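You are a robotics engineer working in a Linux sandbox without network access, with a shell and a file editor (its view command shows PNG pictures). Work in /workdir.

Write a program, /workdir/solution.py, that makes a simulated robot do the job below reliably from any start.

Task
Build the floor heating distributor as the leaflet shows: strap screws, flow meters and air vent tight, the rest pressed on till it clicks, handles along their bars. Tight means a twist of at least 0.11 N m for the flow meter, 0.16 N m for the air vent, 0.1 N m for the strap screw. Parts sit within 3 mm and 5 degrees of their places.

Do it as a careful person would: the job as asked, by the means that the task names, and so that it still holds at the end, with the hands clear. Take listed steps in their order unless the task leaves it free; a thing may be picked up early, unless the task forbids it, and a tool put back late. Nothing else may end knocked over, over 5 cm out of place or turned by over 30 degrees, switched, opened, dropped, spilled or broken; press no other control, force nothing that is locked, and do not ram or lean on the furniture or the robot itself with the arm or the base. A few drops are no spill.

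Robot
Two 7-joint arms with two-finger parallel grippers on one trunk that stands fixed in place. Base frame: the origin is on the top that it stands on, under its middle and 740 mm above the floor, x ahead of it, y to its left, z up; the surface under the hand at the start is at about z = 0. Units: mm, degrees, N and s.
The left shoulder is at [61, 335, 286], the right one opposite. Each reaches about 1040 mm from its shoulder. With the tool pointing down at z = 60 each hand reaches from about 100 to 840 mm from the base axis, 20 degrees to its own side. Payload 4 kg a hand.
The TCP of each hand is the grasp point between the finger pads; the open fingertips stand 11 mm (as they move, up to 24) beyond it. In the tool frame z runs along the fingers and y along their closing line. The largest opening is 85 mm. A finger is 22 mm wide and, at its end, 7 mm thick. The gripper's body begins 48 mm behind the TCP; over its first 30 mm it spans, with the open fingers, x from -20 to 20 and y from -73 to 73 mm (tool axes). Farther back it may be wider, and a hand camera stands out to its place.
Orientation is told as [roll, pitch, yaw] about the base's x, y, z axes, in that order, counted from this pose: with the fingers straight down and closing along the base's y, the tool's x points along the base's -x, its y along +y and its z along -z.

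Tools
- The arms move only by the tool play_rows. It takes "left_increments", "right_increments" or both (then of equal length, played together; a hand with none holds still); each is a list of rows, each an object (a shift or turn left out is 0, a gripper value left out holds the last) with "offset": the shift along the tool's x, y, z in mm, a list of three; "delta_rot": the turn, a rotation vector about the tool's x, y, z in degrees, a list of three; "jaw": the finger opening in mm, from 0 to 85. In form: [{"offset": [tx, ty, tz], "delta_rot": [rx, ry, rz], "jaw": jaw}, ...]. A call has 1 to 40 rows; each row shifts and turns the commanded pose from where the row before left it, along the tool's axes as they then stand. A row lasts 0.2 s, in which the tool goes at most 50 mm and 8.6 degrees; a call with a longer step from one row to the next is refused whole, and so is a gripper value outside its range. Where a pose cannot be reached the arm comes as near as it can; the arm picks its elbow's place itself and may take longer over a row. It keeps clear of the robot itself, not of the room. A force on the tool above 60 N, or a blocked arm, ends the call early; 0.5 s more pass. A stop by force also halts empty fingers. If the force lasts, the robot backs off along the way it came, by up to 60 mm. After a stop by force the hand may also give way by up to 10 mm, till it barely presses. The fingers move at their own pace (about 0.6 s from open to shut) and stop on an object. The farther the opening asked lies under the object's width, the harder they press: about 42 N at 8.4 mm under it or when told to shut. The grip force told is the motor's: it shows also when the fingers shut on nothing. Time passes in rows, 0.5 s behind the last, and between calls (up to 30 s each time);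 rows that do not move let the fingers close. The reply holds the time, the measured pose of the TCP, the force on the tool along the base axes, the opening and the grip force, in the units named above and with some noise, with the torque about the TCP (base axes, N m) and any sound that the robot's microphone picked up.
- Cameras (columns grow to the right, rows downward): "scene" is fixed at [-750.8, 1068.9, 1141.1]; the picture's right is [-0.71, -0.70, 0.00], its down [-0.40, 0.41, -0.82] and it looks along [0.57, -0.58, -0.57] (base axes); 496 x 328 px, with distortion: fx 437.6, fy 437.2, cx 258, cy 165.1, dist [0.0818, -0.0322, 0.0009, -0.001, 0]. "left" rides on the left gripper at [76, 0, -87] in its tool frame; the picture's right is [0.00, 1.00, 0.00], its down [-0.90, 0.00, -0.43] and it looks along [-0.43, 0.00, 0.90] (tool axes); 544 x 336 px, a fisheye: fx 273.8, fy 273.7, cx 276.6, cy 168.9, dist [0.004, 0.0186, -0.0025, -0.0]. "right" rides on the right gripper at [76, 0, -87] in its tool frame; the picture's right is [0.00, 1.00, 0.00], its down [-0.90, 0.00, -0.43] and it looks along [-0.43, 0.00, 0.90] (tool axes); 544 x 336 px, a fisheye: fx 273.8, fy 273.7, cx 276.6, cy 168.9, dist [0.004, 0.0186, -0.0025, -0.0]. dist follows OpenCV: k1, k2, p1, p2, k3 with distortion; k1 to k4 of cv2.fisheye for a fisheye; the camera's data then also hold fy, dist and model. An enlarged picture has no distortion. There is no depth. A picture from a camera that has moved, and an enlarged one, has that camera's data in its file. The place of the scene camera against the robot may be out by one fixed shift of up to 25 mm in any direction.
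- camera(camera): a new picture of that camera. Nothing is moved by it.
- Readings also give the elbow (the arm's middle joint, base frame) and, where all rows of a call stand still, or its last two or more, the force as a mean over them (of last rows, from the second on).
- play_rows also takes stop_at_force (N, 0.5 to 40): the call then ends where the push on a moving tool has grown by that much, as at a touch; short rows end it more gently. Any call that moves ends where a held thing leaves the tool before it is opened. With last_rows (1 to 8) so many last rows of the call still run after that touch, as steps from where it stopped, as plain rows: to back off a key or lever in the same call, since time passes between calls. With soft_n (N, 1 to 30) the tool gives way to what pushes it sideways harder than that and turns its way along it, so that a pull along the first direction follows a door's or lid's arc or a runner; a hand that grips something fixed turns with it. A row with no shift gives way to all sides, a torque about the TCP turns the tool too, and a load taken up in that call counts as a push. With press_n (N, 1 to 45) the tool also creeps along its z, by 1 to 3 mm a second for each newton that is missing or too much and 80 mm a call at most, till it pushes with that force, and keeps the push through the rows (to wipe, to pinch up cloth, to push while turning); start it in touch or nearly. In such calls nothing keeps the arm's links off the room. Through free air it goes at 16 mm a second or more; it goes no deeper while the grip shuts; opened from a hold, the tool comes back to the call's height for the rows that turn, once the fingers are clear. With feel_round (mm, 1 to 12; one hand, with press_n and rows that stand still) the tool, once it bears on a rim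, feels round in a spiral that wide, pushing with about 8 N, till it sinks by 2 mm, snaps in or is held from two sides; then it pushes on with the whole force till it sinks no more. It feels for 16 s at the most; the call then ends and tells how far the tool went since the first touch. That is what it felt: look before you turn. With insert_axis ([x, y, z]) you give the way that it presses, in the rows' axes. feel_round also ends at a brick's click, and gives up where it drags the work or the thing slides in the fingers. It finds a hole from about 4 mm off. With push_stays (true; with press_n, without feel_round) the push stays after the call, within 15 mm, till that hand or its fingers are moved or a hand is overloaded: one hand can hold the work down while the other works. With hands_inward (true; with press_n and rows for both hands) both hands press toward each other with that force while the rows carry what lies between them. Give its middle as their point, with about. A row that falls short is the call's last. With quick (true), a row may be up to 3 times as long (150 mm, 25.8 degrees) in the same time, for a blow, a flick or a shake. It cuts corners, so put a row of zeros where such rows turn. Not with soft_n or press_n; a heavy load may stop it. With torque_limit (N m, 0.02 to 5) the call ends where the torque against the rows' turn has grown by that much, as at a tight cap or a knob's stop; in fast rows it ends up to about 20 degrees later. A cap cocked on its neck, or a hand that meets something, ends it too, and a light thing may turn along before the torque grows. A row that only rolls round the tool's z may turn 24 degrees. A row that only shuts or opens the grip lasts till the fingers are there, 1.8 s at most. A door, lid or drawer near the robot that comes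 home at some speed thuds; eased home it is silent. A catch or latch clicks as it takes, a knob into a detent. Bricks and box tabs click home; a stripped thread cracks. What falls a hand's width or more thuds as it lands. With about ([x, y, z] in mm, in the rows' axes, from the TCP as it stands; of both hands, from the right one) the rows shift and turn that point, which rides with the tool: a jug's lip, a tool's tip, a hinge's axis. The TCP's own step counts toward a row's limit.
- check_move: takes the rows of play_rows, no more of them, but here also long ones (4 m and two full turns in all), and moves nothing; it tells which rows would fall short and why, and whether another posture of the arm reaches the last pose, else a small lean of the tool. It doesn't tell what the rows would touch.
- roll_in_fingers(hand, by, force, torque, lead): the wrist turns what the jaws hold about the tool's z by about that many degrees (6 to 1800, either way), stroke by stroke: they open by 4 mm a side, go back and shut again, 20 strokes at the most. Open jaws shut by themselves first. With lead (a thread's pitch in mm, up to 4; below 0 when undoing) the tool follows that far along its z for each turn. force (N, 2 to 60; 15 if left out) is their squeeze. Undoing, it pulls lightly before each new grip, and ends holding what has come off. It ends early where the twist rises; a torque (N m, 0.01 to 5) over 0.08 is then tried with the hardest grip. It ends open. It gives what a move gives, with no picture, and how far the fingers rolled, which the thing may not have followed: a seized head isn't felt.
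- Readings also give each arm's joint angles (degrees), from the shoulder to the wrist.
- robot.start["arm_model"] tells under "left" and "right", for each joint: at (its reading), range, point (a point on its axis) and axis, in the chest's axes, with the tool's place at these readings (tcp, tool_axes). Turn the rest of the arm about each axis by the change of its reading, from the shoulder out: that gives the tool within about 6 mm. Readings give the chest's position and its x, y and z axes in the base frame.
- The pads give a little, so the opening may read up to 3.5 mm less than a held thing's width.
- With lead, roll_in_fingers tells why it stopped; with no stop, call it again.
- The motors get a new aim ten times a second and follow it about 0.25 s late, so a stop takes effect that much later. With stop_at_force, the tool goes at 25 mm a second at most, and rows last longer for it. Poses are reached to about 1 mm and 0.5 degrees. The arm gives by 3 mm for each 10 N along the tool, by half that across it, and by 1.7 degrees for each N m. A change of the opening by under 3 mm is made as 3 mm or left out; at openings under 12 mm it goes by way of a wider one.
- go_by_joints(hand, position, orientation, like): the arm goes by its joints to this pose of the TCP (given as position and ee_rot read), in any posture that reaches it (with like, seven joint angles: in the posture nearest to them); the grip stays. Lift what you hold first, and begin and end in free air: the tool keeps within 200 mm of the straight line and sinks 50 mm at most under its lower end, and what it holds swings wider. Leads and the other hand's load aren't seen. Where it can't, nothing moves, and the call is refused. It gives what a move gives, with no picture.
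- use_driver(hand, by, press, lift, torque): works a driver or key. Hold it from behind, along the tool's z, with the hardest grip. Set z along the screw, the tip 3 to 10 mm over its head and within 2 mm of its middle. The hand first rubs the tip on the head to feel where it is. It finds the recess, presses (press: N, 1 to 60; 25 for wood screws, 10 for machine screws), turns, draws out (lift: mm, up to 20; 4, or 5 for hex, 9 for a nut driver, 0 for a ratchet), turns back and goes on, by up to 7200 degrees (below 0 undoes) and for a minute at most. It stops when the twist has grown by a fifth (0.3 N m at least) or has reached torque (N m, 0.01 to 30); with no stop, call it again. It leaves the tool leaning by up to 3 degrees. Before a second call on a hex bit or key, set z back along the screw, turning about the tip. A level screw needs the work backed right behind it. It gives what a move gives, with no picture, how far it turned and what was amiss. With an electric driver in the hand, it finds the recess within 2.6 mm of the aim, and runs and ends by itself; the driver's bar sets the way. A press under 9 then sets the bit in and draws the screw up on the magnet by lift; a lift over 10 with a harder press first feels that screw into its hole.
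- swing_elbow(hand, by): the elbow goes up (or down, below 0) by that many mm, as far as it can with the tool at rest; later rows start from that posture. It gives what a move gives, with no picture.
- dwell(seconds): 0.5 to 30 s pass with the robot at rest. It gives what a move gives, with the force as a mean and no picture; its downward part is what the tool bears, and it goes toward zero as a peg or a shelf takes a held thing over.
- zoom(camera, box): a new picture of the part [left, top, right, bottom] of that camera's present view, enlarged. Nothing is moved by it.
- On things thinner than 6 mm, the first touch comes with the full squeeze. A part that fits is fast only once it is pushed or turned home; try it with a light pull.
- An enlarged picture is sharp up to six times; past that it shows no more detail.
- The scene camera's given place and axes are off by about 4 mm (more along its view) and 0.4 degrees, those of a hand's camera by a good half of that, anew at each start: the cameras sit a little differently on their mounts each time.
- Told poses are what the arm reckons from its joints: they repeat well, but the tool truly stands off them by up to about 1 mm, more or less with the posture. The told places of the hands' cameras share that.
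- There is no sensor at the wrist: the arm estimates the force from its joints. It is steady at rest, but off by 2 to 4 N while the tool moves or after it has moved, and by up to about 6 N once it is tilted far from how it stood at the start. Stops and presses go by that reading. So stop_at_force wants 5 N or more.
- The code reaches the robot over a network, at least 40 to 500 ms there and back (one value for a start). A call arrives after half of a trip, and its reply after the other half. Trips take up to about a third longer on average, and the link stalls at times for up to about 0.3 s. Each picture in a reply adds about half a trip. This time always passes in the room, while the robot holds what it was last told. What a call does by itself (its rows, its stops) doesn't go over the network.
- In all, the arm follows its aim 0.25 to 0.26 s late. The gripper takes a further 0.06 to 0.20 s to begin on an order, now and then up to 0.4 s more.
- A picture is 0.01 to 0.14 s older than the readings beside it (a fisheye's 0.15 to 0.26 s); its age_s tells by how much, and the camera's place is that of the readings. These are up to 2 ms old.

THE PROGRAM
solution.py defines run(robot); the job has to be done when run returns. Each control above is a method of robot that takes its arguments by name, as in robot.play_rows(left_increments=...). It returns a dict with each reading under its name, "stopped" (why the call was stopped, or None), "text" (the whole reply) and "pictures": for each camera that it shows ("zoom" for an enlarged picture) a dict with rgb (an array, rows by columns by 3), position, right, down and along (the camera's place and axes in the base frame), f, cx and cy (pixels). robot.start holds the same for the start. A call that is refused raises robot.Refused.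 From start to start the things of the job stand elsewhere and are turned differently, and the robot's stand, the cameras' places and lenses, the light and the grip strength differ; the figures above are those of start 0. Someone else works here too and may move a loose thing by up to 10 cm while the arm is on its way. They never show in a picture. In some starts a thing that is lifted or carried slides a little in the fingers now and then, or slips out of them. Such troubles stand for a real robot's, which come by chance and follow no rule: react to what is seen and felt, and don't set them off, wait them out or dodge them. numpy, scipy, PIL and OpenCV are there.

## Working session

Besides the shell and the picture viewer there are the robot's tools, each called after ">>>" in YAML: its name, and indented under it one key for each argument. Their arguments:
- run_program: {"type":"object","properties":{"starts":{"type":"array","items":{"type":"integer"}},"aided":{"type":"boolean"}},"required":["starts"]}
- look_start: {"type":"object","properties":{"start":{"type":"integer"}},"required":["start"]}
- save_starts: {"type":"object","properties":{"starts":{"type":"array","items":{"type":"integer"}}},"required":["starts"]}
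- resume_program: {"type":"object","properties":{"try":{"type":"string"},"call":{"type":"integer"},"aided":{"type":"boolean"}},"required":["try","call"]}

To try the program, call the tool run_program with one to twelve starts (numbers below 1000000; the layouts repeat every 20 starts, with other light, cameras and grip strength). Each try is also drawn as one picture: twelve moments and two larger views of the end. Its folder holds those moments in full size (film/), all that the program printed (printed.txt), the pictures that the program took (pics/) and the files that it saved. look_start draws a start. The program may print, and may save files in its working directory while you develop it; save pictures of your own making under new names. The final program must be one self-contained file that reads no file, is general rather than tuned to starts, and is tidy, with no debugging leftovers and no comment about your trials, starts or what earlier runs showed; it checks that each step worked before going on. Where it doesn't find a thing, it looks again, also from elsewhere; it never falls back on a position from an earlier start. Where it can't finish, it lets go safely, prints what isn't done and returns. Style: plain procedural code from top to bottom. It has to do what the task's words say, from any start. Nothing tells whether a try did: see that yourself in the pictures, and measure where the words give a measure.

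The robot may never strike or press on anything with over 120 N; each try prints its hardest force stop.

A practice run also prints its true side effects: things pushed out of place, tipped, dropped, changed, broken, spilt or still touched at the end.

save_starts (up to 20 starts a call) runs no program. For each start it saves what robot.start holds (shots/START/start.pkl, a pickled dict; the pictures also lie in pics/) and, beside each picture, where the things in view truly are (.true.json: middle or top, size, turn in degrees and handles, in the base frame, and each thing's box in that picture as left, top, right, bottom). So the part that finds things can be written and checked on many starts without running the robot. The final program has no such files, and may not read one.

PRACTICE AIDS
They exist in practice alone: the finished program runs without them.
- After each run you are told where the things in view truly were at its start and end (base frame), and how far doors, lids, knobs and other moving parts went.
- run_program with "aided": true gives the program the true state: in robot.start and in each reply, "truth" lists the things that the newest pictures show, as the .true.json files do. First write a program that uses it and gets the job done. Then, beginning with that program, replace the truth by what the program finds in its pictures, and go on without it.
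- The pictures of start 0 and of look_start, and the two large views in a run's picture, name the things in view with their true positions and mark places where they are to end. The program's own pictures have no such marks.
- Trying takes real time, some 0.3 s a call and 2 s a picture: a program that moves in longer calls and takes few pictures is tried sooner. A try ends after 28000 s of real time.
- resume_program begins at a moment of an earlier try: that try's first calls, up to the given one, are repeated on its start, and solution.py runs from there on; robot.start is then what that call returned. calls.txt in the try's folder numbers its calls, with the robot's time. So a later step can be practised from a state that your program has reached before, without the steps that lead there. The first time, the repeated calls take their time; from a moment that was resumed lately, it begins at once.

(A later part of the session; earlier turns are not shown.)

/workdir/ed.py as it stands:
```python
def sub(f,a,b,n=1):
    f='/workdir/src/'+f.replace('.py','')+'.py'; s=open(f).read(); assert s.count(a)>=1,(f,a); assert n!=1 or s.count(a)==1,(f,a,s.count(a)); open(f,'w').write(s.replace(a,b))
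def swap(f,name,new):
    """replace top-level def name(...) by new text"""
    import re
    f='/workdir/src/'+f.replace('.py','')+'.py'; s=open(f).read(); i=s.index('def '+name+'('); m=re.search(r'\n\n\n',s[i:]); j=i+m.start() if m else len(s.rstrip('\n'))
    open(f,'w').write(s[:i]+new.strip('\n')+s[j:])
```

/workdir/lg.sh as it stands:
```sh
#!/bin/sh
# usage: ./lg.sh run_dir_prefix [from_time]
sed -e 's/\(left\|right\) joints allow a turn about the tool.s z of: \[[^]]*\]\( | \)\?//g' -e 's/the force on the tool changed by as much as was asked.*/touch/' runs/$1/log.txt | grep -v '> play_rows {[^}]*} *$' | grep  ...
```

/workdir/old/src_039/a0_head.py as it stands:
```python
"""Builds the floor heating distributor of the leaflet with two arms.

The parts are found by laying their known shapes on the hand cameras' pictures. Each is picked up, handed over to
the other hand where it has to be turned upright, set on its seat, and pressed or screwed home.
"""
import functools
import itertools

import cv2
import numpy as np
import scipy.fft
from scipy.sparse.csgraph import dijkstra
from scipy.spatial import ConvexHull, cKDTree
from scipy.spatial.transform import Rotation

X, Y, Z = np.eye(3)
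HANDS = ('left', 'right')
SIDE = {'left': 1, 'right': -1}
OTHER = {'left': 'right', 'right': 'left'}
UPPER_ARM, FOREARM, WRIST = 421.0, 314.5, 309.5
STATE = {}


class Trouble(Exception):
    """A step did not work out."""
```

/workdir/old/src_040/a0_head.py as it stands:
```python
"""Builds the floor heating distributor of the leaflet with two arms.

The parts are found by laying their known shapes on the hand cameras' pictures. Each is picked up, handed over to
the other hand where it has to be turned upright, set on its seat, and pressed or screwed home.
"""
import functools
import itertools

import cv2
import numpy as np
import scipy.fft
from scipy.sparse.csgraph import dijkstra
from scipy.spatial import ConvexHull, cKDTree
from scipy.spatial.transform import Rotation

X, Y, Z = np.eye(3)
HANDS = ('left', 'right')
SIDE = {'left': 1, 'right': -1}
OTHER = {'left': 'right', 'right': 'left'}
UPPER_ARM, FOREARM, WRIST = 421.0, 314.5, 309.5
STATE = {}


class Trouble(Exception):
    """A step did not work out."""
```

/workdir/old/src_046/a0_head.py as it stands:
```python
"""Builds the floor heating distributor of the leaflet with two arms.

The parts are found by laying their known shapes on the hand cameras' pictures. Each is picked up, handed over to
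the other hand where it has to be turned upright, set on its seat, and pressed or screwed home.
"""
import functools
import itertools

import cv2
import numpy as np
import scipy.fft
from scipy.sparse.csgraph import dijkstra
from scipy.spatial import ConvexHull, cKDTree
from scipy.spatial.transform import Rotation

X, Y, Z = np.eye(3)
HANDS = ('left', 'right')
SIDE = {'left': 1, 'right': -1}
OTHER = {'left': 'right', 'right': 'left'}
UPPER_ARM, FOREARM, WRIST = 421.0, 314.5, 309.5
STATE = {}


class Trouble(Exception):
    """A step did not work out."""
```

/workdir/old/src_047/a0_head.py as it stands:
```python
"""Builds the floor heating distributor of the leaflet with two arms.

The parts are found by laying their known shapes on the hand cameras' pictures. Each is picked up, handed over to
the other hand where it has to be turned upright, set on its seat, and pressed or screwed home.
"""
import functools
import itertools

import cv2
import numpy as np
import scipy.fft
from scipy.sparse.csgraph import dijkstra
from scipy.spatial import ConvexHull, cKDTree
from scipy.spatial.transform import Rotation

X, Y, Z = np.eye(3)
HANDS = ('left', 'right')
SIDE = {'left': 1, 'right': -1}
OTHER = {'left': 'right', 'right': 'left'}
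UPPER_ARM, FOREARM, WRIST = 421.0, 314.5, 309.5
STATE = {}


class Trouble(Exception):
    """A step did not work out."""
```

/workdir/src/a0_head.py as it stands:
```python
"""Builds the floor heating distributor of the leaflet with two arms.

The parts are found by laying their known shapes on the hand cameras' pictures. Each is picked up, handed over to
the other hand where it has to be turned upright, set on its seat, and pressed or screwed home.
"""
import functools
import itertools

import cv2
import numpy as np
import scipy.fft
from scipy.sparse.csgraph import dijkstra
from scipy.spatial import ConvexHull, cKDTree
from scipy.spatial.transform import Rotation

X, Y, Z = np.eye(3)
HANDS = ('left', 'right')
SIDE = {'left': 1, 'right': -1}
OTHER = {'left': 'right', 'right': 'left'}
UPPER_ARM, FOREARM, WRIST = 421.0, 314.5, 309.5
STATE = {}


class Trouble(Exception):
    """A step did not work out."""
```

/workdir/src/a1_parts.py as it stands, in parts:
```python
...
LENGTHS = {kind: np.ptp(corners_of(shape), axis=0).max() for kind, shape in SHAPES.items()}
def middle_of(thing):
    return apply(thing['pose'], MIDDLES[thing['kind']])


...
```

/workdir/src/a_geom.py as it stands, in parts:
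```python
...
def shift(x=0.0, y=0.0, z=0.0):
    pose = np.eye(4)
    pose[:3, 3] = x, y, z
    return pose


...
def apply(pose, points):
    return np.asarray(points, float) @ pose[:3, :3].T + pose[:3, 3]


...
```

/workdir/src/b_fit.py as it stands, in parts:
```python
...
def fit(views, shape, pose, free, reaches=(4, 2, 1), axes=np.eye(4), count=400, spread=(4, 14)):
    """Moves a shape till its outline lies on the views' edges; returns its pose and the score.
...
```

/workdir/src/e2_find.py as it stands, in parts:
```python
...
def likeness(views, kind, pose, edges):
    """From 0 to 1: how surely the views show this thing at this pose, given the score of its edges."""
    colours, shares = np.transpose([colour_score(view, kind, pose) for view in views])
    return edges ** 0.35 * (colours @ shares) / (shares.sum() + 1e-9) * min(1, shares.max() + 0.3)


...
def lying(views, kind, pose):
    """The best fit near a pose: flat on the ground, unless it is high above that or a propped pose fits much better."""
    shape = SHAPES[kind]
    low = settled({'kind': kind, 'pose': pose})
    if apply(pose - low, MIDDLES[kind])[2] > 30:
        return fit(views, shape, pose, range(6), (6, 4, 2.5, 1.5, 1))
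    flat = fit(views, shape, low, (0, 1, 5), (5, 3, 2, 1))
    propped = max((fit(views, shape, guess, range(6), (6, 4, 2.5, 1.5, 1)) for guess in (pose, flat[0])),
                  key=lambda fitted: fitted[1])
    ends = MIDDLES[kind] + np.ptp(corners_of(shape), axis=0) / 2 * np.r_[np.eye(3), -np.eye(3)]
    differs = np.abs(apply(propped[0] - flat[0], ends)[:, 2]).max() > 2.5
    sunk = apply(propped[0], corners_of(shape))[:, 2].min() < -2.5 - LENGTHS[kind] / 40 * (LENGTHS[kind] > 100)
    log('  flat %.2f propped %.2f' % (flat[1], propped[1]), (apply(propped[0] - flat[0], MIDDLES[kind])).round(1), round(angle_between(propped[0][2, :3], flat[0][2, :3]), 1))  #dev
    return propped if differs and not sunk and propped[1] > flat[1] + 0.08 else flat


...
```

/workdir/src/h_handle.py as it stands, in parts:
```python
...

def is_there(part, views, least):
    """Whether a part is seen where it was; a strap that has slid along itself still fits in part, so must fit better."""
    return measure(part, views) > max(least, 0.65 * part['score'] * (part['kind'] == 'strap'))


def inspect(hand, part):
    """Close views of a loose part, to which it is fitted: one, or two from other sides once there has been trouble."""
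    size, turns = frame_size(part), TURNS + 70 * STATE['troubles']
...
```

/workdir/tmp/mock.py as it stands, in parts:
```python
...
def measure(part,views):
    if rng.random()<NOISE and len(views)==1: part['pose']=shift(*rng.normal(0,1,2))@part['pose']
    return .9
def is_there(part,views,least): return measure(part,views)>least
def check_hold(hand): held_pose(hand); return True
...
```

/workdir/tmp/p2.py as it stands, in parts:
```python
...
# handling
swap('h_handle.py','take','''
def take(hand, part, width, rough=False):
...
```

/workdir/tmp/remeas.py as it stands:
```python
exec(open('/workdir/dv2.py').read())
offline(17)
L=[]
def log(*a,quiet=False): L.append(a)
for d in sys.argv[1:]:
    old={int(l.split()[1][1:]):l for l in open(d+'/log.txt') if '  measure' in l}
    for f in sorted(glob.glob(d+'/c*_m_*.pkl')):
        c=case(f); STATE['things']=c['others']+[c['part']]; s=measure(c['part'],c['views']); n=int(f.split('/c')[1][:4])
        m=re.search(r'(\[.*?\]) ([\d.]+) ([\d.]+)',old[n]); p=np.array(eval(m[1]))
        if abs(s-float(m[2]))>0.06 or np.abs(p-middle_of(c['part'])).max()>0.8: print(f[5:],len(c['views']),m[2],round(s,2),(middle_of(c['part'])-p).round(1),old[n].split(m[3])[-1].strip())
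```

```bash
cd /workdir; W=150 ./lg.sh 050_start13 | grep -A16 SPOIL | grep -v "> play" | head -24; for s in 1005 1008; do echo == $s; W=150 ./lg.sh 050_start$s | grep "screw" | head -24; done; W=150 ./lg.sh 050_start1008 | grep -A14 SPOIL | grep -v "> play" | head -18; grep -h REFUSED runs/050_*/log.txt | cut -c1-150
```

```text
688 #331 SPOIL [5.0, 12.0, 0.0]
700 #337   hold strap moved 1.1 edges 0.60 w 17.9 [-0.4, 0.8, 0.0][-0.0, 0.8, -0.0] ERR [-2, 1, 0] tilt 0/0
700 #338   host plate [-0.2, 0.1] 0.66
706 #340   down strap [-0.3, 0.0, 2.0]
721 #350   top strap 6.4 force 36 snapped False
734 #358   top strap 6.6 force 45 snapped False
746 #366   top strap 6.5 force 45 snapped False
746 #366 trouble the strap is not home
770 #376   measure strap [321.1, -133.6, 79.2] 0.41 0.17 ERR [-12, 6, 2] tilt 12/5
770 #376 trouble the strap is not where it was
781 #383   sweep strap 2
886 #446   sweep strap 16 [705.0, -176.0, 7.0]0.57 [705.0, -94.0, 7.0]0.50
886 #446 found strap [705.0, -176.0, 7.0] [0.0, 0.0, 1.0] 
905 #455   measure strap [188.1, 88.6, 7.5] 0.84 0.84 ERR [-2, 0, -1] tilt 0/0
905 #455 pick strap right [188.0, 89.0, 7.0] cost 0.1 tilt 0 True 1
914 #459   measure strap [188.1, 88.6, 7.5] 0.9 0.85 ERR [-2, 0, -1] tilt 0/0
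922 #462   height strap -0.2
== 1005
863 #523   measure screw [390.2, 181.4, 4.6] 0.68 0.5 ERR [-1, 1, 1] tilt 79/79
863 #523 pick screw left [390.0, 181.0, 5.0] cost 0.7 tilt 0 True 1
875 #529   measure screw [389.7, 181.4, 7.1] 0.54 0.52 ERR [-1, 1, 3] tilt 77/79
883 #533 trouble the fingers shut to 0 mm on the screw
907 #544   measure screw [384.2, 176.7, 4.6] 0.5 0.47 ERR [0, 0, 1] tilt 79/78
907 #544 pick screw right [384.0, 177.0, 5.0] cost 1.1 tilt 0 True 1
918 #550   measure screw [384.2, 176.8, 4.6] 0.47 0.52 ERR [0, 0, 1] tilt 79/78
927 #554 trouble the fingers shut to 0 mm on the screw
964 #569   measure screw [384.6, 184.9, 4.6] 0.24 0.13 ERR [-7, 3, 1] tilt 79/79
964 #569 trouble the screw is not where it was
979 #577   sweep screw 2 [391.0, 184.0, 5.0]0.59
979 #577 found screw [391.0, 184.0, 5.0] [-1.0, 0.0, 0.2] ERR [-1, 2, 1] tilt 79/79
994 #586   measure screw [392.7, 183.0, 7.2] 0.61 0.5 ERR [1, 1, 3] tilt 79/79
994 #586 pick screw left [393.0, 183.0, 7.0] cost 0.4 tilt 0 True 1
1008 #592   measure screw [392.4, 183.1, 4.6] 0.4 0.35 ERR [0, 1, 1] tilt 79/79
1019 #598   hold screw moved 0.5 edges 0.60 w 5.0 [0.2, -0.5, -0.8][0.0, -0.6, 0.0] ERR [-1, 1, 0] tilt 79/80
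1019 #598 handover screw [388.0, 210.0, 125.0]
1047 #611   both screw [0.0, -0.3, -0.1][0.0, -1.6, -0.0] 0.64 0.64 2 ERR [1, 0, 1] tilt 41/41
1057 #619   both screw [-0.0, -0.4, 0.2][0.1, -0.4, -0.0] 0.75 0.75 2 ERR [0, 1, 1] tilt 41/41
1075 #627   hold screw moved 0.5 edges 0.69 w 10.9 [-0.1, -0.1, -0.5][0.0, 0.1, -0.0] ERR [0, 1, 0] tilt 0/0
1080 #630   down screw [-0.3, 1.0, 0.7]
1381 #666   top screw -0.2 force 0 snapped False
1381 #666 done screw
== 1008
795 #503   measure screw [179.3, 144.6, 4.6] 0.57 0.44 ERR [0, -2, 1] tilt 79/79
795 #503 pick screw right [179.0, 145.0, 5.0] cost 2.0 tilt 0 True 1
807 #509   measure screw [179.2, 144.7, 7.6] 0.51 0.49 ERR [0, -2, 4] tilt 78/79
815 #513 trouble the fingers shut to 0 mm on the screw
840 #524   measure screw [187.1, 147.5, 4.6] 0.56 0.54 ERR [0, -2, 1] tilt 79/79
840 #524 pick screw right [187.0, 147.0, 5.0] cost 2.8 tilt 0 True 1
861 #532   measure screw [187.1, 147.5, 4.6] 0.52 0.52 ERR [0, -1, 1] tilt 79/79
871 #538   hold screw moved 0.6 edges 0.53 w 4.4 [-0.3, -0.3, -0.2][0.0, 0.9, 0.0] ERR [0, -1, 0] tilt 79/79
871 #538 aside screw [154.0, 49.0, 25.0]
919 #559   measure screw [161.3, 60.7, 4.6] 0.72 0.56 ERR [0, 0, 1] tilt 79/79
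919 #559 pick screw left [161.0, 61.0, 5.0] cost 0.6 tilt 0 True 1
936 #566   measure screw [161.4, 60.7, 4.6] 0.5 0.59 ERR [0, 0, 1] tilt 79/79
946 #572   hold screw moved 0.6 edges 0.61 w 4.8 [0.2, 0.6, -0.4][-0.0, 1.5, -0.0] ERR [0, 1, 0] tilt 79/78
946 #572 handover screw [329.0, 208.0, 126.0]
974 #585   both screw [0.2, -0.9, 0.6][0.0, 1.1, 0.0] 0.63 0.63 2 ERR [0, 0, 0] tilt 38/39
983 #593   both screw [1.0, -0.4, -1.8][1.9, -0.1, 0.3] 0.76 0.56 2 ERR [1, -2, 2] tilt 40/40
1001 #601   hold screw moved 1.2 edges 0.66 w 10.8 [0.3, 1.0, 0.5][0.0, -0.1, 0.0] ERR [0, 1, 3] tilt 0/1
1004 #604   down screw [0.4, 0.4, 7.3]
1246 #638   top screw -0.2 force 0 snapped False
1246 #638 done screw
448 #288 SPOIL [0.0, -9.0, 0.0]
458 #294   hold strap moved 1.3 edges 0.68 w 18.0 [0.7, -0.6, 1.0][0.0, -1.6, 0.0] ERR [-1, -1, 2] tilt 0/2
458 #295   host plate [-0.1, 0.3] 0.76
462 #297   down strap [-0.3, -0.2, 3.0]
473 #306   top strap 6.1 force 36 snapped False
483 #314   top strap 6.3 force 45 snapped False
493 #322   top strap 6.2 force 45 snapped False
493 #322 trouble the strap is not home
509 #331   measure strap [311.2, -233.0, 77.3] 0.75 0.79 ERR [0, -1, -1] tilt 5/5
509 #331 pick strap right [311.0, -233.0, 77.0] cost 0.2 tilt 5 True 1
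522 #337   measure strap [310.9, -233.1, 78.1] 0.71 0.72 ERR [0, -1, 0] tilt 5/5
528 #340   height strap -1.0
533 #343   grip right 18.0 of 18
536 #346   hold strap moved 2.1 edges 0.60 w 18.0 [-1.3, 0.5, -0.4][0.0, 0.4, -0.0] ERR [0, -1, 0] tilt 5/5
538 #350   hold strap moved 0.4 edges 0.63 w 18.0 [0.1, -0.2, -0.1][0.0, 0.2, -0.0] ERR [-1, 0, 0] tilt 0/2
--
661 #418 SPOIL [0.0, 5.0, 0.0]
670 #423   hold strap moved 2.0 edges 0.56 w 18.0 [1.1, -0.7, 2.3][0.0, 4.5, -0.0] ERR [-2, -1, 2] tilt 0/4
427 #267 REFUSED right 2 [61.0, 47.0, 7.0, 71.0, 124.0, -35.0, -19.0] [57.0, 40.0, 3.0, 67.0, 62.0, 25.0, 9.0]
430 #268 REFUSED right 1 [59.0, 44.0, 5.0, 69.0, 90.0, -5.0, -3.0] [57.0, 40.0, 3.0, 67.0, 62.0, 25.0, 9.0]
```

```bash
cd /workdir; cat > tmp/e.py <<'EOF'
from ed import *
sub('e2_find','''        return fit(views, shape, pose, range(6), (6, 4, 2.5, 1.5, 1))
''','''        guesses = [pose @ shift(x, y) for x in (0, 6, -6) for y in (0, 7, -7, 14, -14)]
        return max((fit(views, shape, guess, range(6), (6, 4, 2.5, 1.5, 1)) for guess in guesses),
                   key=lambda fitted: likeness(views, kind, *fitted))
''')
sub('e2_find',"differs = np.abs(apply(propped[0] - flat[0], ends)[:, 2]).max() > 2.5","differs = np.abs(apply(propped[0] - flat[0], ends)[:, 2]).max() > (2.5 if LENGTHS[kind] > 100 else 4.5)")
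swap('h_handle','is_there','''
def is_there(part, views, least):
    """Whether a part is seen where it was. A strap moved along itself still fits in part, so it has to fit better."""
    if part['kind'] == 'strap' and middle_of(part)[2] < 40:
        least = max(least, 0.65 * part['score'])
    return measure(part, views) > least
''')
EOF
PYTHONPATH=/workdir:$PYTHONPATH python tmp/e.py; time python tmp/remeas.py runs/047_start1005 runs/050_* | cut -c1-200
```

```text
047_start1005/c0404_m_strap.pkl 3 0.16 0.71 [-0.8  1.7 58.4] 
050_start1002/c0195_m_return_bar.pkl 2 0.56 0.59 [ 0.3 -0.3  2.3] ERR [0, 0, -1] tilt 0/0
050_start1002/c0350_m_strap.pkl 2 0.65 0.74 [-7.6 -0.4 -1.1] ERR [8, 1, 2] tilt 11/5
050_start1002/c0357_m_strap.pkl 3 0.6 0.65 [-8.7 -0.6 -1.5] ERR [9, 1, 2] tilt 12/5
050_start1002/c0377_m_strap.pkl 3 0.66 0.67 [ 1.   0.1 -0.1] ERR [-1, 0, 1] tilt 6/5
050_start1005/c0529_m_screw.pkl 2 0.54 0.47 [ 0.2 -0.  -2.5] ERR [-1, 1, 3] tilt 77/79
050_start1005/c0544_m_screw.pkl 2 0.5 0.17 [ 5.7  3.5 -0. ] ERR [0, 0, 1] tilt 79/78
050_start1005/c0569_m_screw.pkl 2 0.24 0.24 [ 5.3 -0.9 -0. ] ERR [-7, 3, 1] tilt 79/79
050_start1005/c0586_m_screw.pkl 2 0.61 0.57 [-0.4  1.5 -2.6] ERR [1, 1, 3] tilt 79/79
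050_start1008/c0386_m_strap.pkl 2 0.07 0.08 [-1.3 -1.  -0. ] 
050_start1008/c0463_m_strap.pkl 2 0.69 0.71 [-1.   0.4  3.3] ERR [1, -1, -2] tilt 5/5
050_start1008/c0467_m_strap.pkl 3 0.72 0.72 [ 0.7 -0.   1.5] ERR [0, 0, 2] tilt 6/5
050_start1008/c0509_m_screw.pkl 2 0.51 0.4 [ 0.  -0.1 -3. ] ERR [0, -2, 4] tilt 78/79
050_start13/c0376_m_strap.pkl 2 0.41 0.73 [10.5 -6.3 -0.8] ERR [-12, 6, 2] tilt 12/5
real	1m22.688s
user	1m19.520s
sys	0m1.062s
```

```bash
cd /workdir && cat mk.sh && ls src runs | head -100 && wc -l src/*.py
```

```text
#!/bin/sh
# usage: ./mk.sh extra.py...   (src files in order, dev helpers, then the extras);  ./mk.sh final  (no dev lines)
cd /workdir; F="src/a0_head.py src/a_geom.py src/a1_parts.py src/a2_hand.py $(ls src/[b-z]*.py | LC_ALL=C sort)"
if [ "$1" = final ]; then cat $F | grep -v '#dev$' > solution.py; else cat $F devlog.py "$@" > solution.py; fi
python -m py_compile solution.py
runs:
002_start1
003_start0
004_start0
005_start0
006_start0
007_start0
008_start0
009_start0
010_start0
011_start0
012_start0
013_start0
014_start0
015_start0
016_start0
017_start0
018_start0
019_start0
020_start0
021_start0
022_start0
023_start0
024_start0
025_start0
026_start0
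027_start0
028_start0
029_start0
030_start0
031_start0
031_start1
032_start106
032_start127
032_start148
032_start169
032_start190
032_start22
032_start43
032_start64
032_start85
033_start207
033_start211
033_start232
033_start253
033_start274
033_start295
033_start316
033_start337
033_start358
033_start379
034_start0
034_start3
034_start5
035_start0
035_start2
035_start4
035_start5
036_start4
037_start1
037_start10
037_start13
037_start14
037_start3
037_start4
037_start6
037_start7
037_start8
037_start9
038_start1
038_start10
038_start13
038_start14
038_start3
038_start6
038_start7
038_start8
039_start11
039_start12
039_start13
039_start14
039_start15
039_start16
039_start17
039_start18
039_start6
039_start7
040_start400
040_start401
040_start402
040_start403
040_start404
040_start405
040_start408
040_start409
040_start410
040_start415
040_start417
040_start419
045_start400
    25 src/a0_head.py
   116 src/a1_parts.py
    31 src/a2_hand.py
   135 src/a_geom.py
   155 src/b_fit.py
    84 src/c_arm.py
   288 src/d_move.py
    95 src/e1_look.py
   295 src/e2_find.py
   156 src/f_survey.py
   243 src/g_plan.py
   316 src/h_handle.py
   206 src/i_fit.py
   125 src/z_run.py
  2270 total
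```

```bash
cd /workdir && ./mk.sh && time python tmp/mock.py 6 2>&1 | tail -30
```

```text
6 t 806 calls 481 cpu 34 | r0 l15 l0! l0 l0 r0 l0 r0 l0 l0 l0 | stopping, since the strap did not touch the bar; not done: strap, strap, screw, screw, flow meter, flow meter, flow meter, lock ring, lock ring, lock ring, actuator, actuator, actuator, thermometer, air vent, cap, blue handle, red handle 
     trouble the strap did not touch the bar; trouble the strap did not touch the bar; trouble the strap did not touch the bar; aside strap; trouble the strap did not touch the bar; trouble the strap did not touch the bar; trouble the strap did not touch the bar; aside strap; trouble the strap did not touch the bar; trouble the strap did not touch the bar; trouble the strap did not touch the bar; aside strap; trouble the strap did not touch the bar; trouble the strap did not touch the bar; trouble the strap did not touch the bar; aside strap; trouble the strap did not touch the bar; trouble the strap did not touch the bar; trouble the strap did not touch the bar; aside strap; trouble the strap did not touch the bar; trouble the strap did not touch the bar; trouble the strap did not touch the bar; aside strap; trouble the strap did not touch the bar; trouble the strap did not touch the bar; trouble the strap did not touch the bar; aside strap; trouble the strap did not touch the bar; trouble the strap did not touch the bar; trouble the strap did not touch the bar; aside strap; trouble the strap did not touch the bar; aside strap
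real	0m36.361s
user	0m34.478s
sys	0m0.666s
```

```bash
cd /workdir && cat src/a0_head.py src/a_geom.py src/a1_parts.py src/a2_hand.py src/b_fit.py
```

```text
"""Builds the floor heating distributor of the leaflet with two arms.

The parts are found by laying their known shapes on the hand cameras' pictures. Each is picked up, handed over to
the other hand where it has to be turned upright, set on its seat, and pressed or screwed home.
"""
import functools
import itertools

import cv2
import numpy as np
import scipy.fft
from scipy.sparse.csgraph import dijkstra
from scipy.spatial import ConvexHull, cKDTree
from scipy.spatial.transform import Rotation

X, Y, Z = np.eye(3)
HANDS = ('left', 'right')
SIDE = {'left': 1, 'right': -1}
OTHER = {'left': 'right', 'right': 'left'}
UPPER_ARM, FOREARM, WRIST = 421.0, 314.5, 309.5
STATE = {}


class Trouble(Exception):
    """A step did not work out."""


# ---------------------------------------------------------------- poses (4 x 4 matrices, mm)

def unit(v):
    return v / np.maximum(np.linalg.norm(v, axis=-1, keepdims=True), 1e-9)


def shift(x=0.0, y=0.0, z=0.0):
    pose = np.eye(4)
    pose[:3, 3] = x, y, z
    return pose


def turn(axis, degrees):
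    pose = np.eye(4)
    pose[:3, :3] = Rotation.from_rotvec(np.multiply(axis, degrees), degrees=True).as_matrix()
    return pose


def frame(origin, z, y):
    """The pose with this z axis and with its y axis as near to the given one as can be."""
    pose = shift(*origin)
    pose[:3, 2] = unit(np.array(z, float))
    pose[:3, 0] = unit(np.cross(y, z))
    pose[:3, 1] = np.cross(pose[:3, 2], pose[:3, 0])
    return pose


def apply(pose, points):
    return np.asarray(points, float) @ pose[:3, :3].T + pose[:3, 3]


def inverse(pose):
    return np.linalg.inv(pose)


def rotvec(matrix):
    return Rotation.from_matrix(matrix[:3, :3]).as_rotvec(degrees=True)


def angle_between(a, b):
    return np.degrees(np.arccos(np.clip(unit(a) @ unit(b), -1, 1)))


def heading(v):
    return float(np.degrees(np.arctan2(v[1], v[0])))


def wrap(degrees, period=360):
    return (degrees + period / 2) % period - period / 2


# ---------------------------------------------------------------- shapes, as lists of convex pieces

def piece(points, colour):
    """A convex piece: its corners, its planes, and its edges with the normals of the two faces."""
    points = np.asarray(points, float)
    hull = ConvexHull(points)
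    edges = []
    for face, corners in enumerate(hull.simplices):
        for k, other in enumerate(hull.neighbors[face]):
            normals = hull.equations[[face, other], :3]
            if face < other and normals[0] @ normals[1] < 0.9999:
                edges.append([*points[np.delete(corners, k)], *normals])
    return {'corners': points[hull.vertices], 'planes': np.unique(hull.equations.round(5), axis=0),
            'faces': points[hull.simplices], 'edges': np.array(edges), 'colour': colour}


def box(xs, ys, zs, colour, bevel=None):
    """A box; a bevel (inset, rise) adds a narrowing top."""
    points = list(itertools.product(xs, ys, zs))
    if bevel:
        inset = np.array([bevel[0], -bevel[0]])
        points += itertools.product(np.sort(xs) + inset, np.sort(ys) + inset, [max(zs) + bevel[1]])
    return piece(points, colour)


def lathe(profile, colour, sides=24, at=np.eye(4)):
    """A body turned about z from (z, radius) pairs; six sides make a hexagon."""
    angles = np.arange(sides) * 2 * np.pi / sides
    return piece(apply(at, [(r * np.cos(a), r * np.sin(a), z) for z, r in profile for a in angles]), colour)


def disc(radius, z, colour, at=np.eye(4)):
    return lathe([(z - 0.02, radius), (z + 0.02, radius)], colour, at=at)


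def corners_of(shape):
    return np.concatenate([p['corners'] for p in shape])


def skin(shape, spacing):
    """Points all over a shape's surface."""
    points = []
    for a, b, c in np.concatenate([p['faces'] for p in shape]):
        u, v = (np.linspace(0, 1, int(np.linalg.norm(side) / spacing * 1.5) + 2) for side in (b - a, c - a))
        u, v = (g.reshape(-1, 1) for g in np.meshgrid(u, v))
        points.append(a + u * (b - a) + (1 - u) * v * (c - a))
    points = np.concatenate(points)
    return np.r_[corners_of(shape), points[np.unique((points / spacing).round(), axis=0, return_index=True)[1]]]


def cast(shape, starts, rays):
    """How far along each ray the shape begins, and with which piece; infinity and -1 for a ray that misses."""
    nearest, which = np.full(len(rays), np.inf), np.full(len(rays), -1)
    for k, p in enumerate(shape):
        slope = rays @ p['planes'][:, :3].T
        cross = -(starts @ p['planes'][:, :3].T + p['planes'][:, 3] + 0.01) / np.where(slope == 0, 1e-9, slope)
        enter, leave = np.where(slope < 0, cross, 0).max(1), np.where(slope >= 0, cross, np.inf).min(1)
        hit = (enter < leave) & (enter < nearest)
        nearest[hit], which[hit] = enter[hit], k
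    return nearest, which


def hidden(shape, points, eye):
    """Which of the points a shape hides from the eye (all in the shape's frame)."""
    return cast(shape, eye, unit(points - eye))[0] < np.linalg.norm(points - eye, axis=1) - 0.25


def outline(shape, eye, spacing):
    """Points on the edges that the eye sees, with the edges' directions (in the shape's frame)."""
    a, b, n1, n2 = np.concatenate([p['edges'] for p in shape]).transpose(1, 0, 2)
    view = unit(eye - (a + b) / 2)
    face1, face2 = (n1 * view).sum(1), (n2 * view).sum(1)
    crease = ((n1 * n2).sum(1) < 0.87) & (np.minimum(face1, face2) > 0.12)
    keep = crease | ((face1 > 0) != (face2 > 0))
    a, b = a[keep], b[keep]
    ends = np.r_[0, np.cumsum(np.linalg.norm(b - a, axis=1))]
    along = np.arange(spacing / 2, ends[-1], spacing)
    k = np.searchsorted(ends, along) - 1
    way = unit(b - a)[k]
    points = a[k] + way * (along - ends[k])[:, None]
    seen = ~hidden(shape, points, eye)
    return points[seen], way[seen]


# ---------------------------------------------------------------- the parts, each in its own frame (z up as fitted)

def plate_shape():
    shape = [box((-95, 95), (-170, 170), (0, 12), 'plate')]
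    for y in (-92, 92):
        shape += [box((-78, 78), (y - 8, y + 8), (12, 42), 'steel'), disc(2.9, 74.6, 'black', shift(0, y, 0)),
                  box((-14, 14), (y - 9.4, y + 9.4), (42, 74.6), 'steel')]
        for s in (-1, 1):
            shape += [box((s * 14, s * 34.3), (y - 8, y + 8), (42, 70.4), 'steel', (2.8, 3.3)),
                      box((s * 69.6, s * 78), (y - 8, y + 8), (42, 57.4), 'steel', (2.8, 3.3)),
                      box((-14, 14), (y + s * 9.6, y + s * 15.6), (66, 77.9), 'steel', (1.7, 2.1))]
    return shape


def bar_shape(label, port):
    """The origin is in the middle of the section at the middle port; the ball valve is toward -x."""
    section = [(sy * y, sz * z) for sy in (-1, 1) for sz in (-1, 1) for y, z in ((17, 15), (16, 16))]
    level = turn(Y, 90) @ turn(Z, 30)
    shape = [piece([(x, y, z) for x in (-121, 145) for y, z in section], 'steel'),
             lathe([(16, 6.7), (24.8, 6.7), (26, 5.5)], 'brass', at=shift(128)),
             lathe([(0, 9), (25, 9)], 'steel', at=shift(-142)),
             box((-145.8, -138.2), (-3.8, 3.8), (25, 31.2), 'brass', (1.2, 1.8)),
             lathe([(-130, 19), (-121, 19)], 'brass', 6, level), lathe([(-154, 16), (-130, 16)], 'steel', at=level),
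             lathe([(-164, 19), (-154, 19)], 'steel', 6, level)]
    for s in (-1, 1):
        shape += [box((s * 79.8, s * 82.8), (-20, 20), (-19.4, 14.5), 'steel'),
                  box((-72, 72), (s * 16.8, s * 17.1), (-4, 4), label)]
    for x in (-50, 0, 50):
        shape += [lathe(port, 'brass', at=shift(x)), lathe([(-39.2, 10.4), (-16, 10.4)], 'brass', at=shift(x))]
    return shape


def handle_shape(colour):
    wing = ((8.9, 3.3), (26.5, 8.4), (26.5, 21), (15, 21), (8.9, 14))
    return [box((-8.9, 8.9), (-8.9, 8.9), (0, 14), colour)] + [
        piece([(s * x, y, z) for x, z in wing for y in (-3, 3)], colour) for s in (-1, 1)]


SHAPES = {
    'plate': plate_shape(),
    'flow bar': bar_shape('red', [(16, 6), (25.3, 6), (26.5, 4.8)]),
    'return bar': bar_shape('blue', [(16, 14.7), (23.8, 14.7), (25, 13.5)]),
    'strap': [box((-9, 9), (-73, 73), (10.7, 14.9), 'steel'), disc(3.35, 14.9, 'any')] + [
        box((-9, 9), (s * 69.7, s * 73), (0, 10.7), 'steel') for s in (-1, 1)],
    'screw': [lathe([(0, 2.2), (1, 2.9), (16, 2.9)], 'dull'), lathe([(16, 5.4), (19, 5.4), (20, 4.3)], 'steel'),
              disc(3.15, 20, 'any')],
    'flow meter': [lathe([(0, 12.7), (12.2, 12.7)], 'brass', 6, turn(Z, 30)),
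                   lathe([(12.2, 10), (24, 10), (27, 7.6)], 'black'), lathe([(27, 7.5), (58, 7.5), (61, 5)], 'white'),
                   lathe([(51, 7.6), (54, 7.6)], 'red')],
    'lock ring': [lathe([(0, 14.6), (15, 14.6)], 'red'), disc(11.2, 15, 'any'), disc(11.2, 0, 'any')],
    'actuator': [lathe([(0, 19), (11, 19)], 'steel'), lathe([(11, 20), (42.7, 20), (48, 17)], 'white'),
                 lathe([(48, 11), (52, 11)], 'blue')],
    'thermometer': [lathe([(0, 12.5), (12, 12.5)], 'black'), lathe([(12, 20), (26.5, 20)], 'steel'),
                    disc(18.7, 26.5, 'white')],
    'air vent': [lathe([(0, 14), (12, 14)], 'brass', 6, turn(Z, 30)), lathe([(12, 16), (43, 16), (47, 13.2)], 'brass'),
                 lathe([(47, 3.5), (53, 3.5)], 'brass')],
    'cap': [lathe([(0, 6.9), (14, 6.9), (15, 5.9)], 'black')],
    'red handle': handle_shape('red'),
    'blue handle': handle_shape('blue'),
    'leaflet': [piece([(x, y, z) for x, z in ((0, 0), (151, 266), (160, 266), (160, 0)) for y in (-210, 210)], 'steel')],
    'cradle': [box((-102, 102), (-20, 20), (0, 5), 'wood')] + [
        box((s * 88, s * 102), (-21, 21), (0, 29), 'wood') for s in (-1, 1)],
    'block': [box((-14, 14), (-45, 45), (0, 16), 'wood')] + [disc(2.8, 16, 'any', shift(0, y)) for y in (-25, 25)],
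    'driver': [lathe([(0, 11), (4, 15), (14, 16)], 'brass'), lathe([(14, 16), (76, 15)], 'black'),
               lathe([(76, 13), (96, 13), (102, 7)], 'brass'), lathe([(102, 3), (204, 3)], 'steel')],
    'unseen': [box((-100, 800), (-800, 800), (0, 90), 'any'), box((490, 800), (-420, 420), (0, 280), 'any')],
}

# How each thing can rest, the usual way first: its turn from upright, and the turn about the vertical after which
# it looks the same.
ON_ITS_SIDE, UPRIGHT, UPSIDE_DOWN = (turn(Y, 90), 360), (np.eye(4), 0), (turn(Y, 180), 0)
BAR_RESTS = [(turn(X, roll), 360) for roll in (0, 90, -90, 64, -64, 180)]
HANDLE_RESTS = [(np.eye(4), 180), (turn(X, 90), 360), (turn(X, 180), 180), (turn(X, 128), 360)]
RESTS = {
    'plate': [(np.eye(4), 180)], 'block': [(np.eye(4), 180)], 'driver': [(turn(Y, 92), 360)],
    'flow bar': BAR_RESTS, 'return bar': BAR_RESTS, 'red handle': HANDLE_RESTS, 'blue handle': HANDLE_RESTS,
    'strap': [(np.eye(4), 180), (turn(Y, 180), 180), ON_ITS_SIDE],
    'screw': [(turn(Y, 79), 360), UPSIDE_DOWN, UPRIGHT],
    'flow meter': [(turn(Y, 96), 360), UPRIGHT],
    'lock ring': [UPRIGHT, (turn(Y, 90), 180)],
    'actuator': [ON_ITS_SIDE, UPRIGHT, UPSIDE_DOWN],
    'thermometer': [UPRIGHT, UPSIDE_DOWN, ON_ITS_SIDE, (turn(Y, 58), 360)],
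    'air vent': [ON_ITS_SIDE, UPRIGHT, UPSIDE_DOWN],
    'cap': [UPRIGHT, ON_ITS_SIDE, UPSIDE_DOWN],
}
COUNTS = {'flow bar': 1, 'return bar': 1, 'strap': 2, 'screw': 2, 'flow meter': 3, 'lock ring': 3, 'actuator': 3,
          'thermometer': 1, 'air vent': 1, 'cap': 1, 'red handle': 1, 'blue handle': 1}
SPINS = {**dict.fromkeys(COUNTS, 15), 'flow bar': 360, 'return bar': 360, 'strap': 180, 'red handle': 180,
         'blue handle': 180}
SKINS = {kind: skin(SHAPES[kind], 4) for kind in COUNTS}
MIDDLES = {kind: (corners_of(shape).min(0) + corners_of(shape).max(0)) / 2 for kind, shape in SHAPES.items()}
LENGTHS = {kind: np.ptp(corners_of(shape), axis=0).max() for kind, shape in SHAPES.items()}


def middle_of(thing):
    return apply(thing['pose'], MIDDLES[thing['kind']])


def rested(kind, turned, x=0.0, y=0.0, ground=0.0):
    """The pose of a thing that is turned so, has its middle over (x, y) and rests on the ground."""
    pose = turned @ shift(*-MIDDLES[kind])
    return shift(x, y, ground - apply(pose, corners_of(SHAPES[kind]))[:, 2].min()) @ pose


def resting_up(kind, wish, rests=None):
    """Of the directions in a thing that can point up in its first few rests, the one nearest to a wished one."""
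    ups = [turn(Z, spin)[:3, :3] @ turned[2, :3]
           for turned, _ in RESTS[kind][:rests] for spin in range(0, 360, SPINS[kind])]
    return max(ups, key=lambda up: up @ wish)


def tipped(a, b, most=180):
    """The least turn that takes one direction to another, or at most that many degrees toward it."""
    return turn(unit(np.cross(a, b)), min(angle_between(a, b), most))


# ---------------------------------------------------------------- the gripper, in the tool's frame

DOWN = np.diag([-1.0, 1.0, -1.0, 1.0])
CAMERA = frame([76, 0, -87], [-0.4305, 0, 0.9026], [-0.9026, 0, -0.4305])
PALM = [box((-19.5, 19.5), (-42, 42), (-100, -48), 'black'), lathe([(-360, 47), (-150, 47), (-100, 39)], 'black', 12),
        box((-54, -34), (-20, 20), (-119, -83), 'black'), box((38, 96), (-13, 13), (-120, -83), 'black'),
        box((30, 72), (-45, 45), (-160, -134), 'white')]


def fingertip(opening):
    """How far the fingertips stand beyond the TCP."""
    return np.interp(opening, [20, 30, 40, 50, 60, 70, 85], [24.2, 23.6, 22.7, 21.0, 19.1, 16.5, 11.3])


@functools.cache
def finger_shape(opening):
    half, tip = opening / 2, fingertip(opening)
    links = [(14, half, tip - 37.5), (14, half + 13.5, tip - 37.5), (14, half + 26 + opening / 13, tip - 46),
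             (19.5, 68, -58), (19.5, 69, -92), (19.5, 12, -92), (19.5, 12, -50)]
    return [part for s in (-1, 1) for part in (
        box((-11, 11), (s * half, s * (half + 7)), (tip - 37.5, tip), 'black'),
        box((-8, 8), (s * (half + 7), s * (half + 13)), (tip - 37.5, tip - 6), 'black'),
        piece([(side * x, s * y, z) for side in (-1, 1) for x, y, z in links], 'black'))]


@functools.cache
def gripper_skin(opening):
    fingers = finger_shape(opening)
    return np.r_[skin(fingers[:2] + fingers[3:5], 3.5), skin(fingers[2::3] + PALM[:1], 8), skin(PALM[1:], 14)]


# ---------------------------------------------------------------- pictures and fitting shapes to them

def project(view, points):
    """Pixels of base-frame points in an enlarged picture."""
    q = apply(inverse(view['pose']), points)
    return view['centre'] + view['f'] * q[..., :2] / np.maximum(q[..., 2:], 1.0)


def on_plane(view, pixels, z):
    """Where the rays through these pixels meet the level z."""
    rays = np.c_[(np.atleast_2d(pixels) - view['centre']) / view['f'], np.ones(len(np.atleast_2d(pixels)))]
    rays = rays @ view['pose'][:3, :3].T
    eye = view['pose'][:3, 3]
    return eye + rays * ((z - eye[2]) / np.minimum(rays[:, 2], -0.05))[:, None]


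def sample(image, pixels):
    """The image's values at pixels of any array shape."""
    count = pixels.size // 2
    grid = np.resize(pixels.astype(np.float32), (count // 512 + 1, 512, 2))
    values = cv2.remap(image, grid, None, cv2.INTER_LINEAR).reshape(-1, *image.shape[2:])
    return values[:count].reshape(pixels.shape[:-1] + image.shape[2:])


def colour_planes(rgb):
    """The logarithms of brightness and of two colour ratios."""
    r, g, b = cv2.split(cv2.log(cv2.GaussianBlur(rgb.astype(np.float32), (0, 0), 1.1) + 14))
    return cv2.merge([(r + g + b) / 3, r - g, g - b])


def colour_gains(rgb):
    """The factors that take a camera's cast and dimness out, as judged by the wood in a picture of the table."""
    rgb = np.asarray(rgb)[20:250, 100:440]
    yellowish = colour_planes(rgb)[..., 2]
    low, high = np.percentile(yellowish, [70, 90])
    gains = [120, 98, 70] / np.maximum(np.median(rgb[(low <= yellowish) & (yellowish <= high)], axis=0), 1)
    return gains / min(gains.min(), 1)


def plane_gradients(rgb):
    """Gradients along a picture's two axes; colour counts more than shade."""
    planes = colour_planes(rgb) * np.float32([1, 1.8, 1.8])
    return [cv2.Sobel(planes, -1, dx, 1 - dx, scale=0.125) for dx in (1, 0)]


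def remembered(work):
    """Keeps what is worked out from a view, though only for the last few pictures, to spare memory."""
    kept = []

    def fetch(view):
        if not any(view['rgb'] is rgb for rgb, _ in kept):
            kept[:] = kept[-2:] + [(view['rgb'], work(view))]
        return next(value for rgb, value in kept if view['rgb'] is rgb)
    return fetch


@remembered
def gradients(view):
    return plane_gradients(view['rgb'])


def in_sight(view, points):
    """Which of the points neither the robot nor the view's screens hide."""
    seen = sample(view['free'], project(view, points)) > 0
    for screen, place in view.get('screens', ()):
        seen &= ~hidden(screen, apply(inverse(place), points), apply(inverse(place), view['pose'][:3, 3]))
    return seen


def edge_search(view, shape, pose, reach, count):
    """For points on the shape's outline: the picture's strongest edges across it, within reach (mm)."""
    eye = apply(inverse(pose), view['pose'][:3, 3])
    corners = corners_of(shape)
    scale = view['f'] / np.linalg.norm(corners.mean(0) - eye)
    points, way = outline(shape, eye, max(2.5 / scale, np.ptp(corners, axis=0).sum() * 4 / count))
    points, way = apply(pose, points), way @ pose[:3, :3].T
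    pixels = project(view, points)
    tangent = project(view, points + 0.1 * way) - pixels
    free = in_sight(view, points) & (np.linalg.norm(tangent, axis=1) > 0.02 * scale)
    points, pixels, tangent = points[free], pixels[free], unit(tangent[free])
    normal = tangent[:, ::-1] * [1, -1]
    steps = np.arange(-int(reach * scale) - 3, int(reach * scale) + 4)
    line = pixels[:, None] + steps[:, None] * normal[:, None]
    gx, gy = (sample(g, line) for g in gradients(view))
    across = np.linalg.norm(gx * normal[:, None, :1] + gy * normal[:, None, 1:], axis=2)
    along = np.linalg.norm(gx * tangent[:, None, :1] + gy * tangent[:, None, 1:], axis=2)
    before, here, after = across[:, :-2], across[:, 1:-1], across[:, 2:]
    power = np.maximum(here - 1.5 * along[:, 1:-1], 0) * (here >= before) * (here > after)
    offset = steps[1:-1] + 0.5 * (before - after) / np.minimum(before - 2 * here + after, -1e-6)
    best = np.argsort(-power, axis=1)[:, :5]
    power, offset = np.take_along_axis(power, best, 1), np.take_along_axis(offset, best, 1)
    return {'points': points, 'pixels': pixels, 'normal': normal, 'scale': scale,
            'offset': np.clip(offset, steps[0], steps[-1]), 'strength': power ** 2 / (power ** 2 + 0.035 ** 2)}


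def twisted(pivot, twist):
    """The base-frame motion that shifts by twist[:3] and turns by twist[3:] (degrees) in the pivot's frame."""
    return pivot @ shift(*twist[:3]) @ turn(twist[3:], 1) @ inverse(pivot)


def solve_edges(found, slopes, reach, stiffness, strain=0.0):
    """The change of the unknowns that lays most outline points on edges, sought with a narrowing window.

    Springs of the given stiffness, stretched by strain already, hold the unknowns back."""
    offset = np.concatenate([f['offset'] / f['scale'] for f in found])
    strength = np.concatenate([f['strength'] for f in found])
    pixel = np.concatenate([np.full(len(f['offset']), 1 / f['scale']) for f in found])
    slopes = np.concatenate(slopes)
    change = np.zeros(slopes.shape[1])
    for width in reach * np.geomspace(0.6, 0.15, 9):
        miss = offset - (slopes @ change)[:, None]
        pull = strength * np.exp(-0.5 * (miss / np.maximum(width, 0.8 * pixel)[:, None]) ** 2)
        pull /= pull.sum(1, keepdims=True) + 0.25
        normal_matrix = slopes.T @ (slopes * pull.sum(1)[:, None]) + np.diag(stiffness)
        change += np.linalg.solve(normal_matrix, slopes.T @ (pull * miss).sum(1) - stiffness * (strain + change))
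    return change


def edge_slopes(view, found, motions):
    """How far (mm) each small motion carries the outline points across their edges."""
    return np.stack([((project(view, apply(m, found['points'])) - found['pixels']) * found['normal']).sum(1)
                     for m in motions], axis=1) / found['scale']


def edge_score(found):
    """The share of outline points that lie on an edge."""
    hits = [(f['strength'] * (np.abs(f['offset']) < max(1.6, 0.45 * f['scale']))).max(1, initial=0) for f in found]
    return np.concatenate(hits).sum() / max(sum(map(len, hits)), 20)


def fit(views, shape, pose, free, reaches=(4, 2, 1), axes=np.eye(4), count=400, spread=(4, 14)):
    """Moves a shape till its outline lies on the views' edges; returns its pose and the score.

    free lists what may change: 0 to 2 are shifts along, 3 to 5 turns about the given axes. spread tells
    how far the pose is likely to be off, in mm and in degrees; a view's slack, how far the view itself is."""
    slacks = np.repeat([view.get('slack', 0.001) for view in views], 2)
    stiffness = np.r_[np.where(np.array(free) < 3, *spread), slacks] ** -2.0
    strain = np.zeros(len(stiffness))

    def search_all(reach):
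        return [edge_search(view, shape, shift(*view['pose'][:3, :2] @ aside) @ pose, reach, count)
                for view, aside in zip(views, strain[len(free):].reshape(-1, 2))]

    for reach in reaches:
        pivot = shift(*apply(pose, corners_of(shape).mean(0)))
        pivot[:3, :3] = axes[:3, :3]
        motions = [twisted(pivot, 0.1 * np.eye(6)[k]) for k in free]
        found = search_all(reach)
        slopes = [np.c_[10 * edge_slopes(view, f, motions), np.kron(own, f['normal'])]
                  for view, f, own in zip(views, found, np.eye(len(views)))]
        change = solve_edges(found, slopes, reach, stiffness, strain)
        pose, strain = twisted(pivot, change[:len(free)] @ np.eye(6)[list(free)]) @ pose, strain + change
    return pose, edge_score(search_all(0.6))
```

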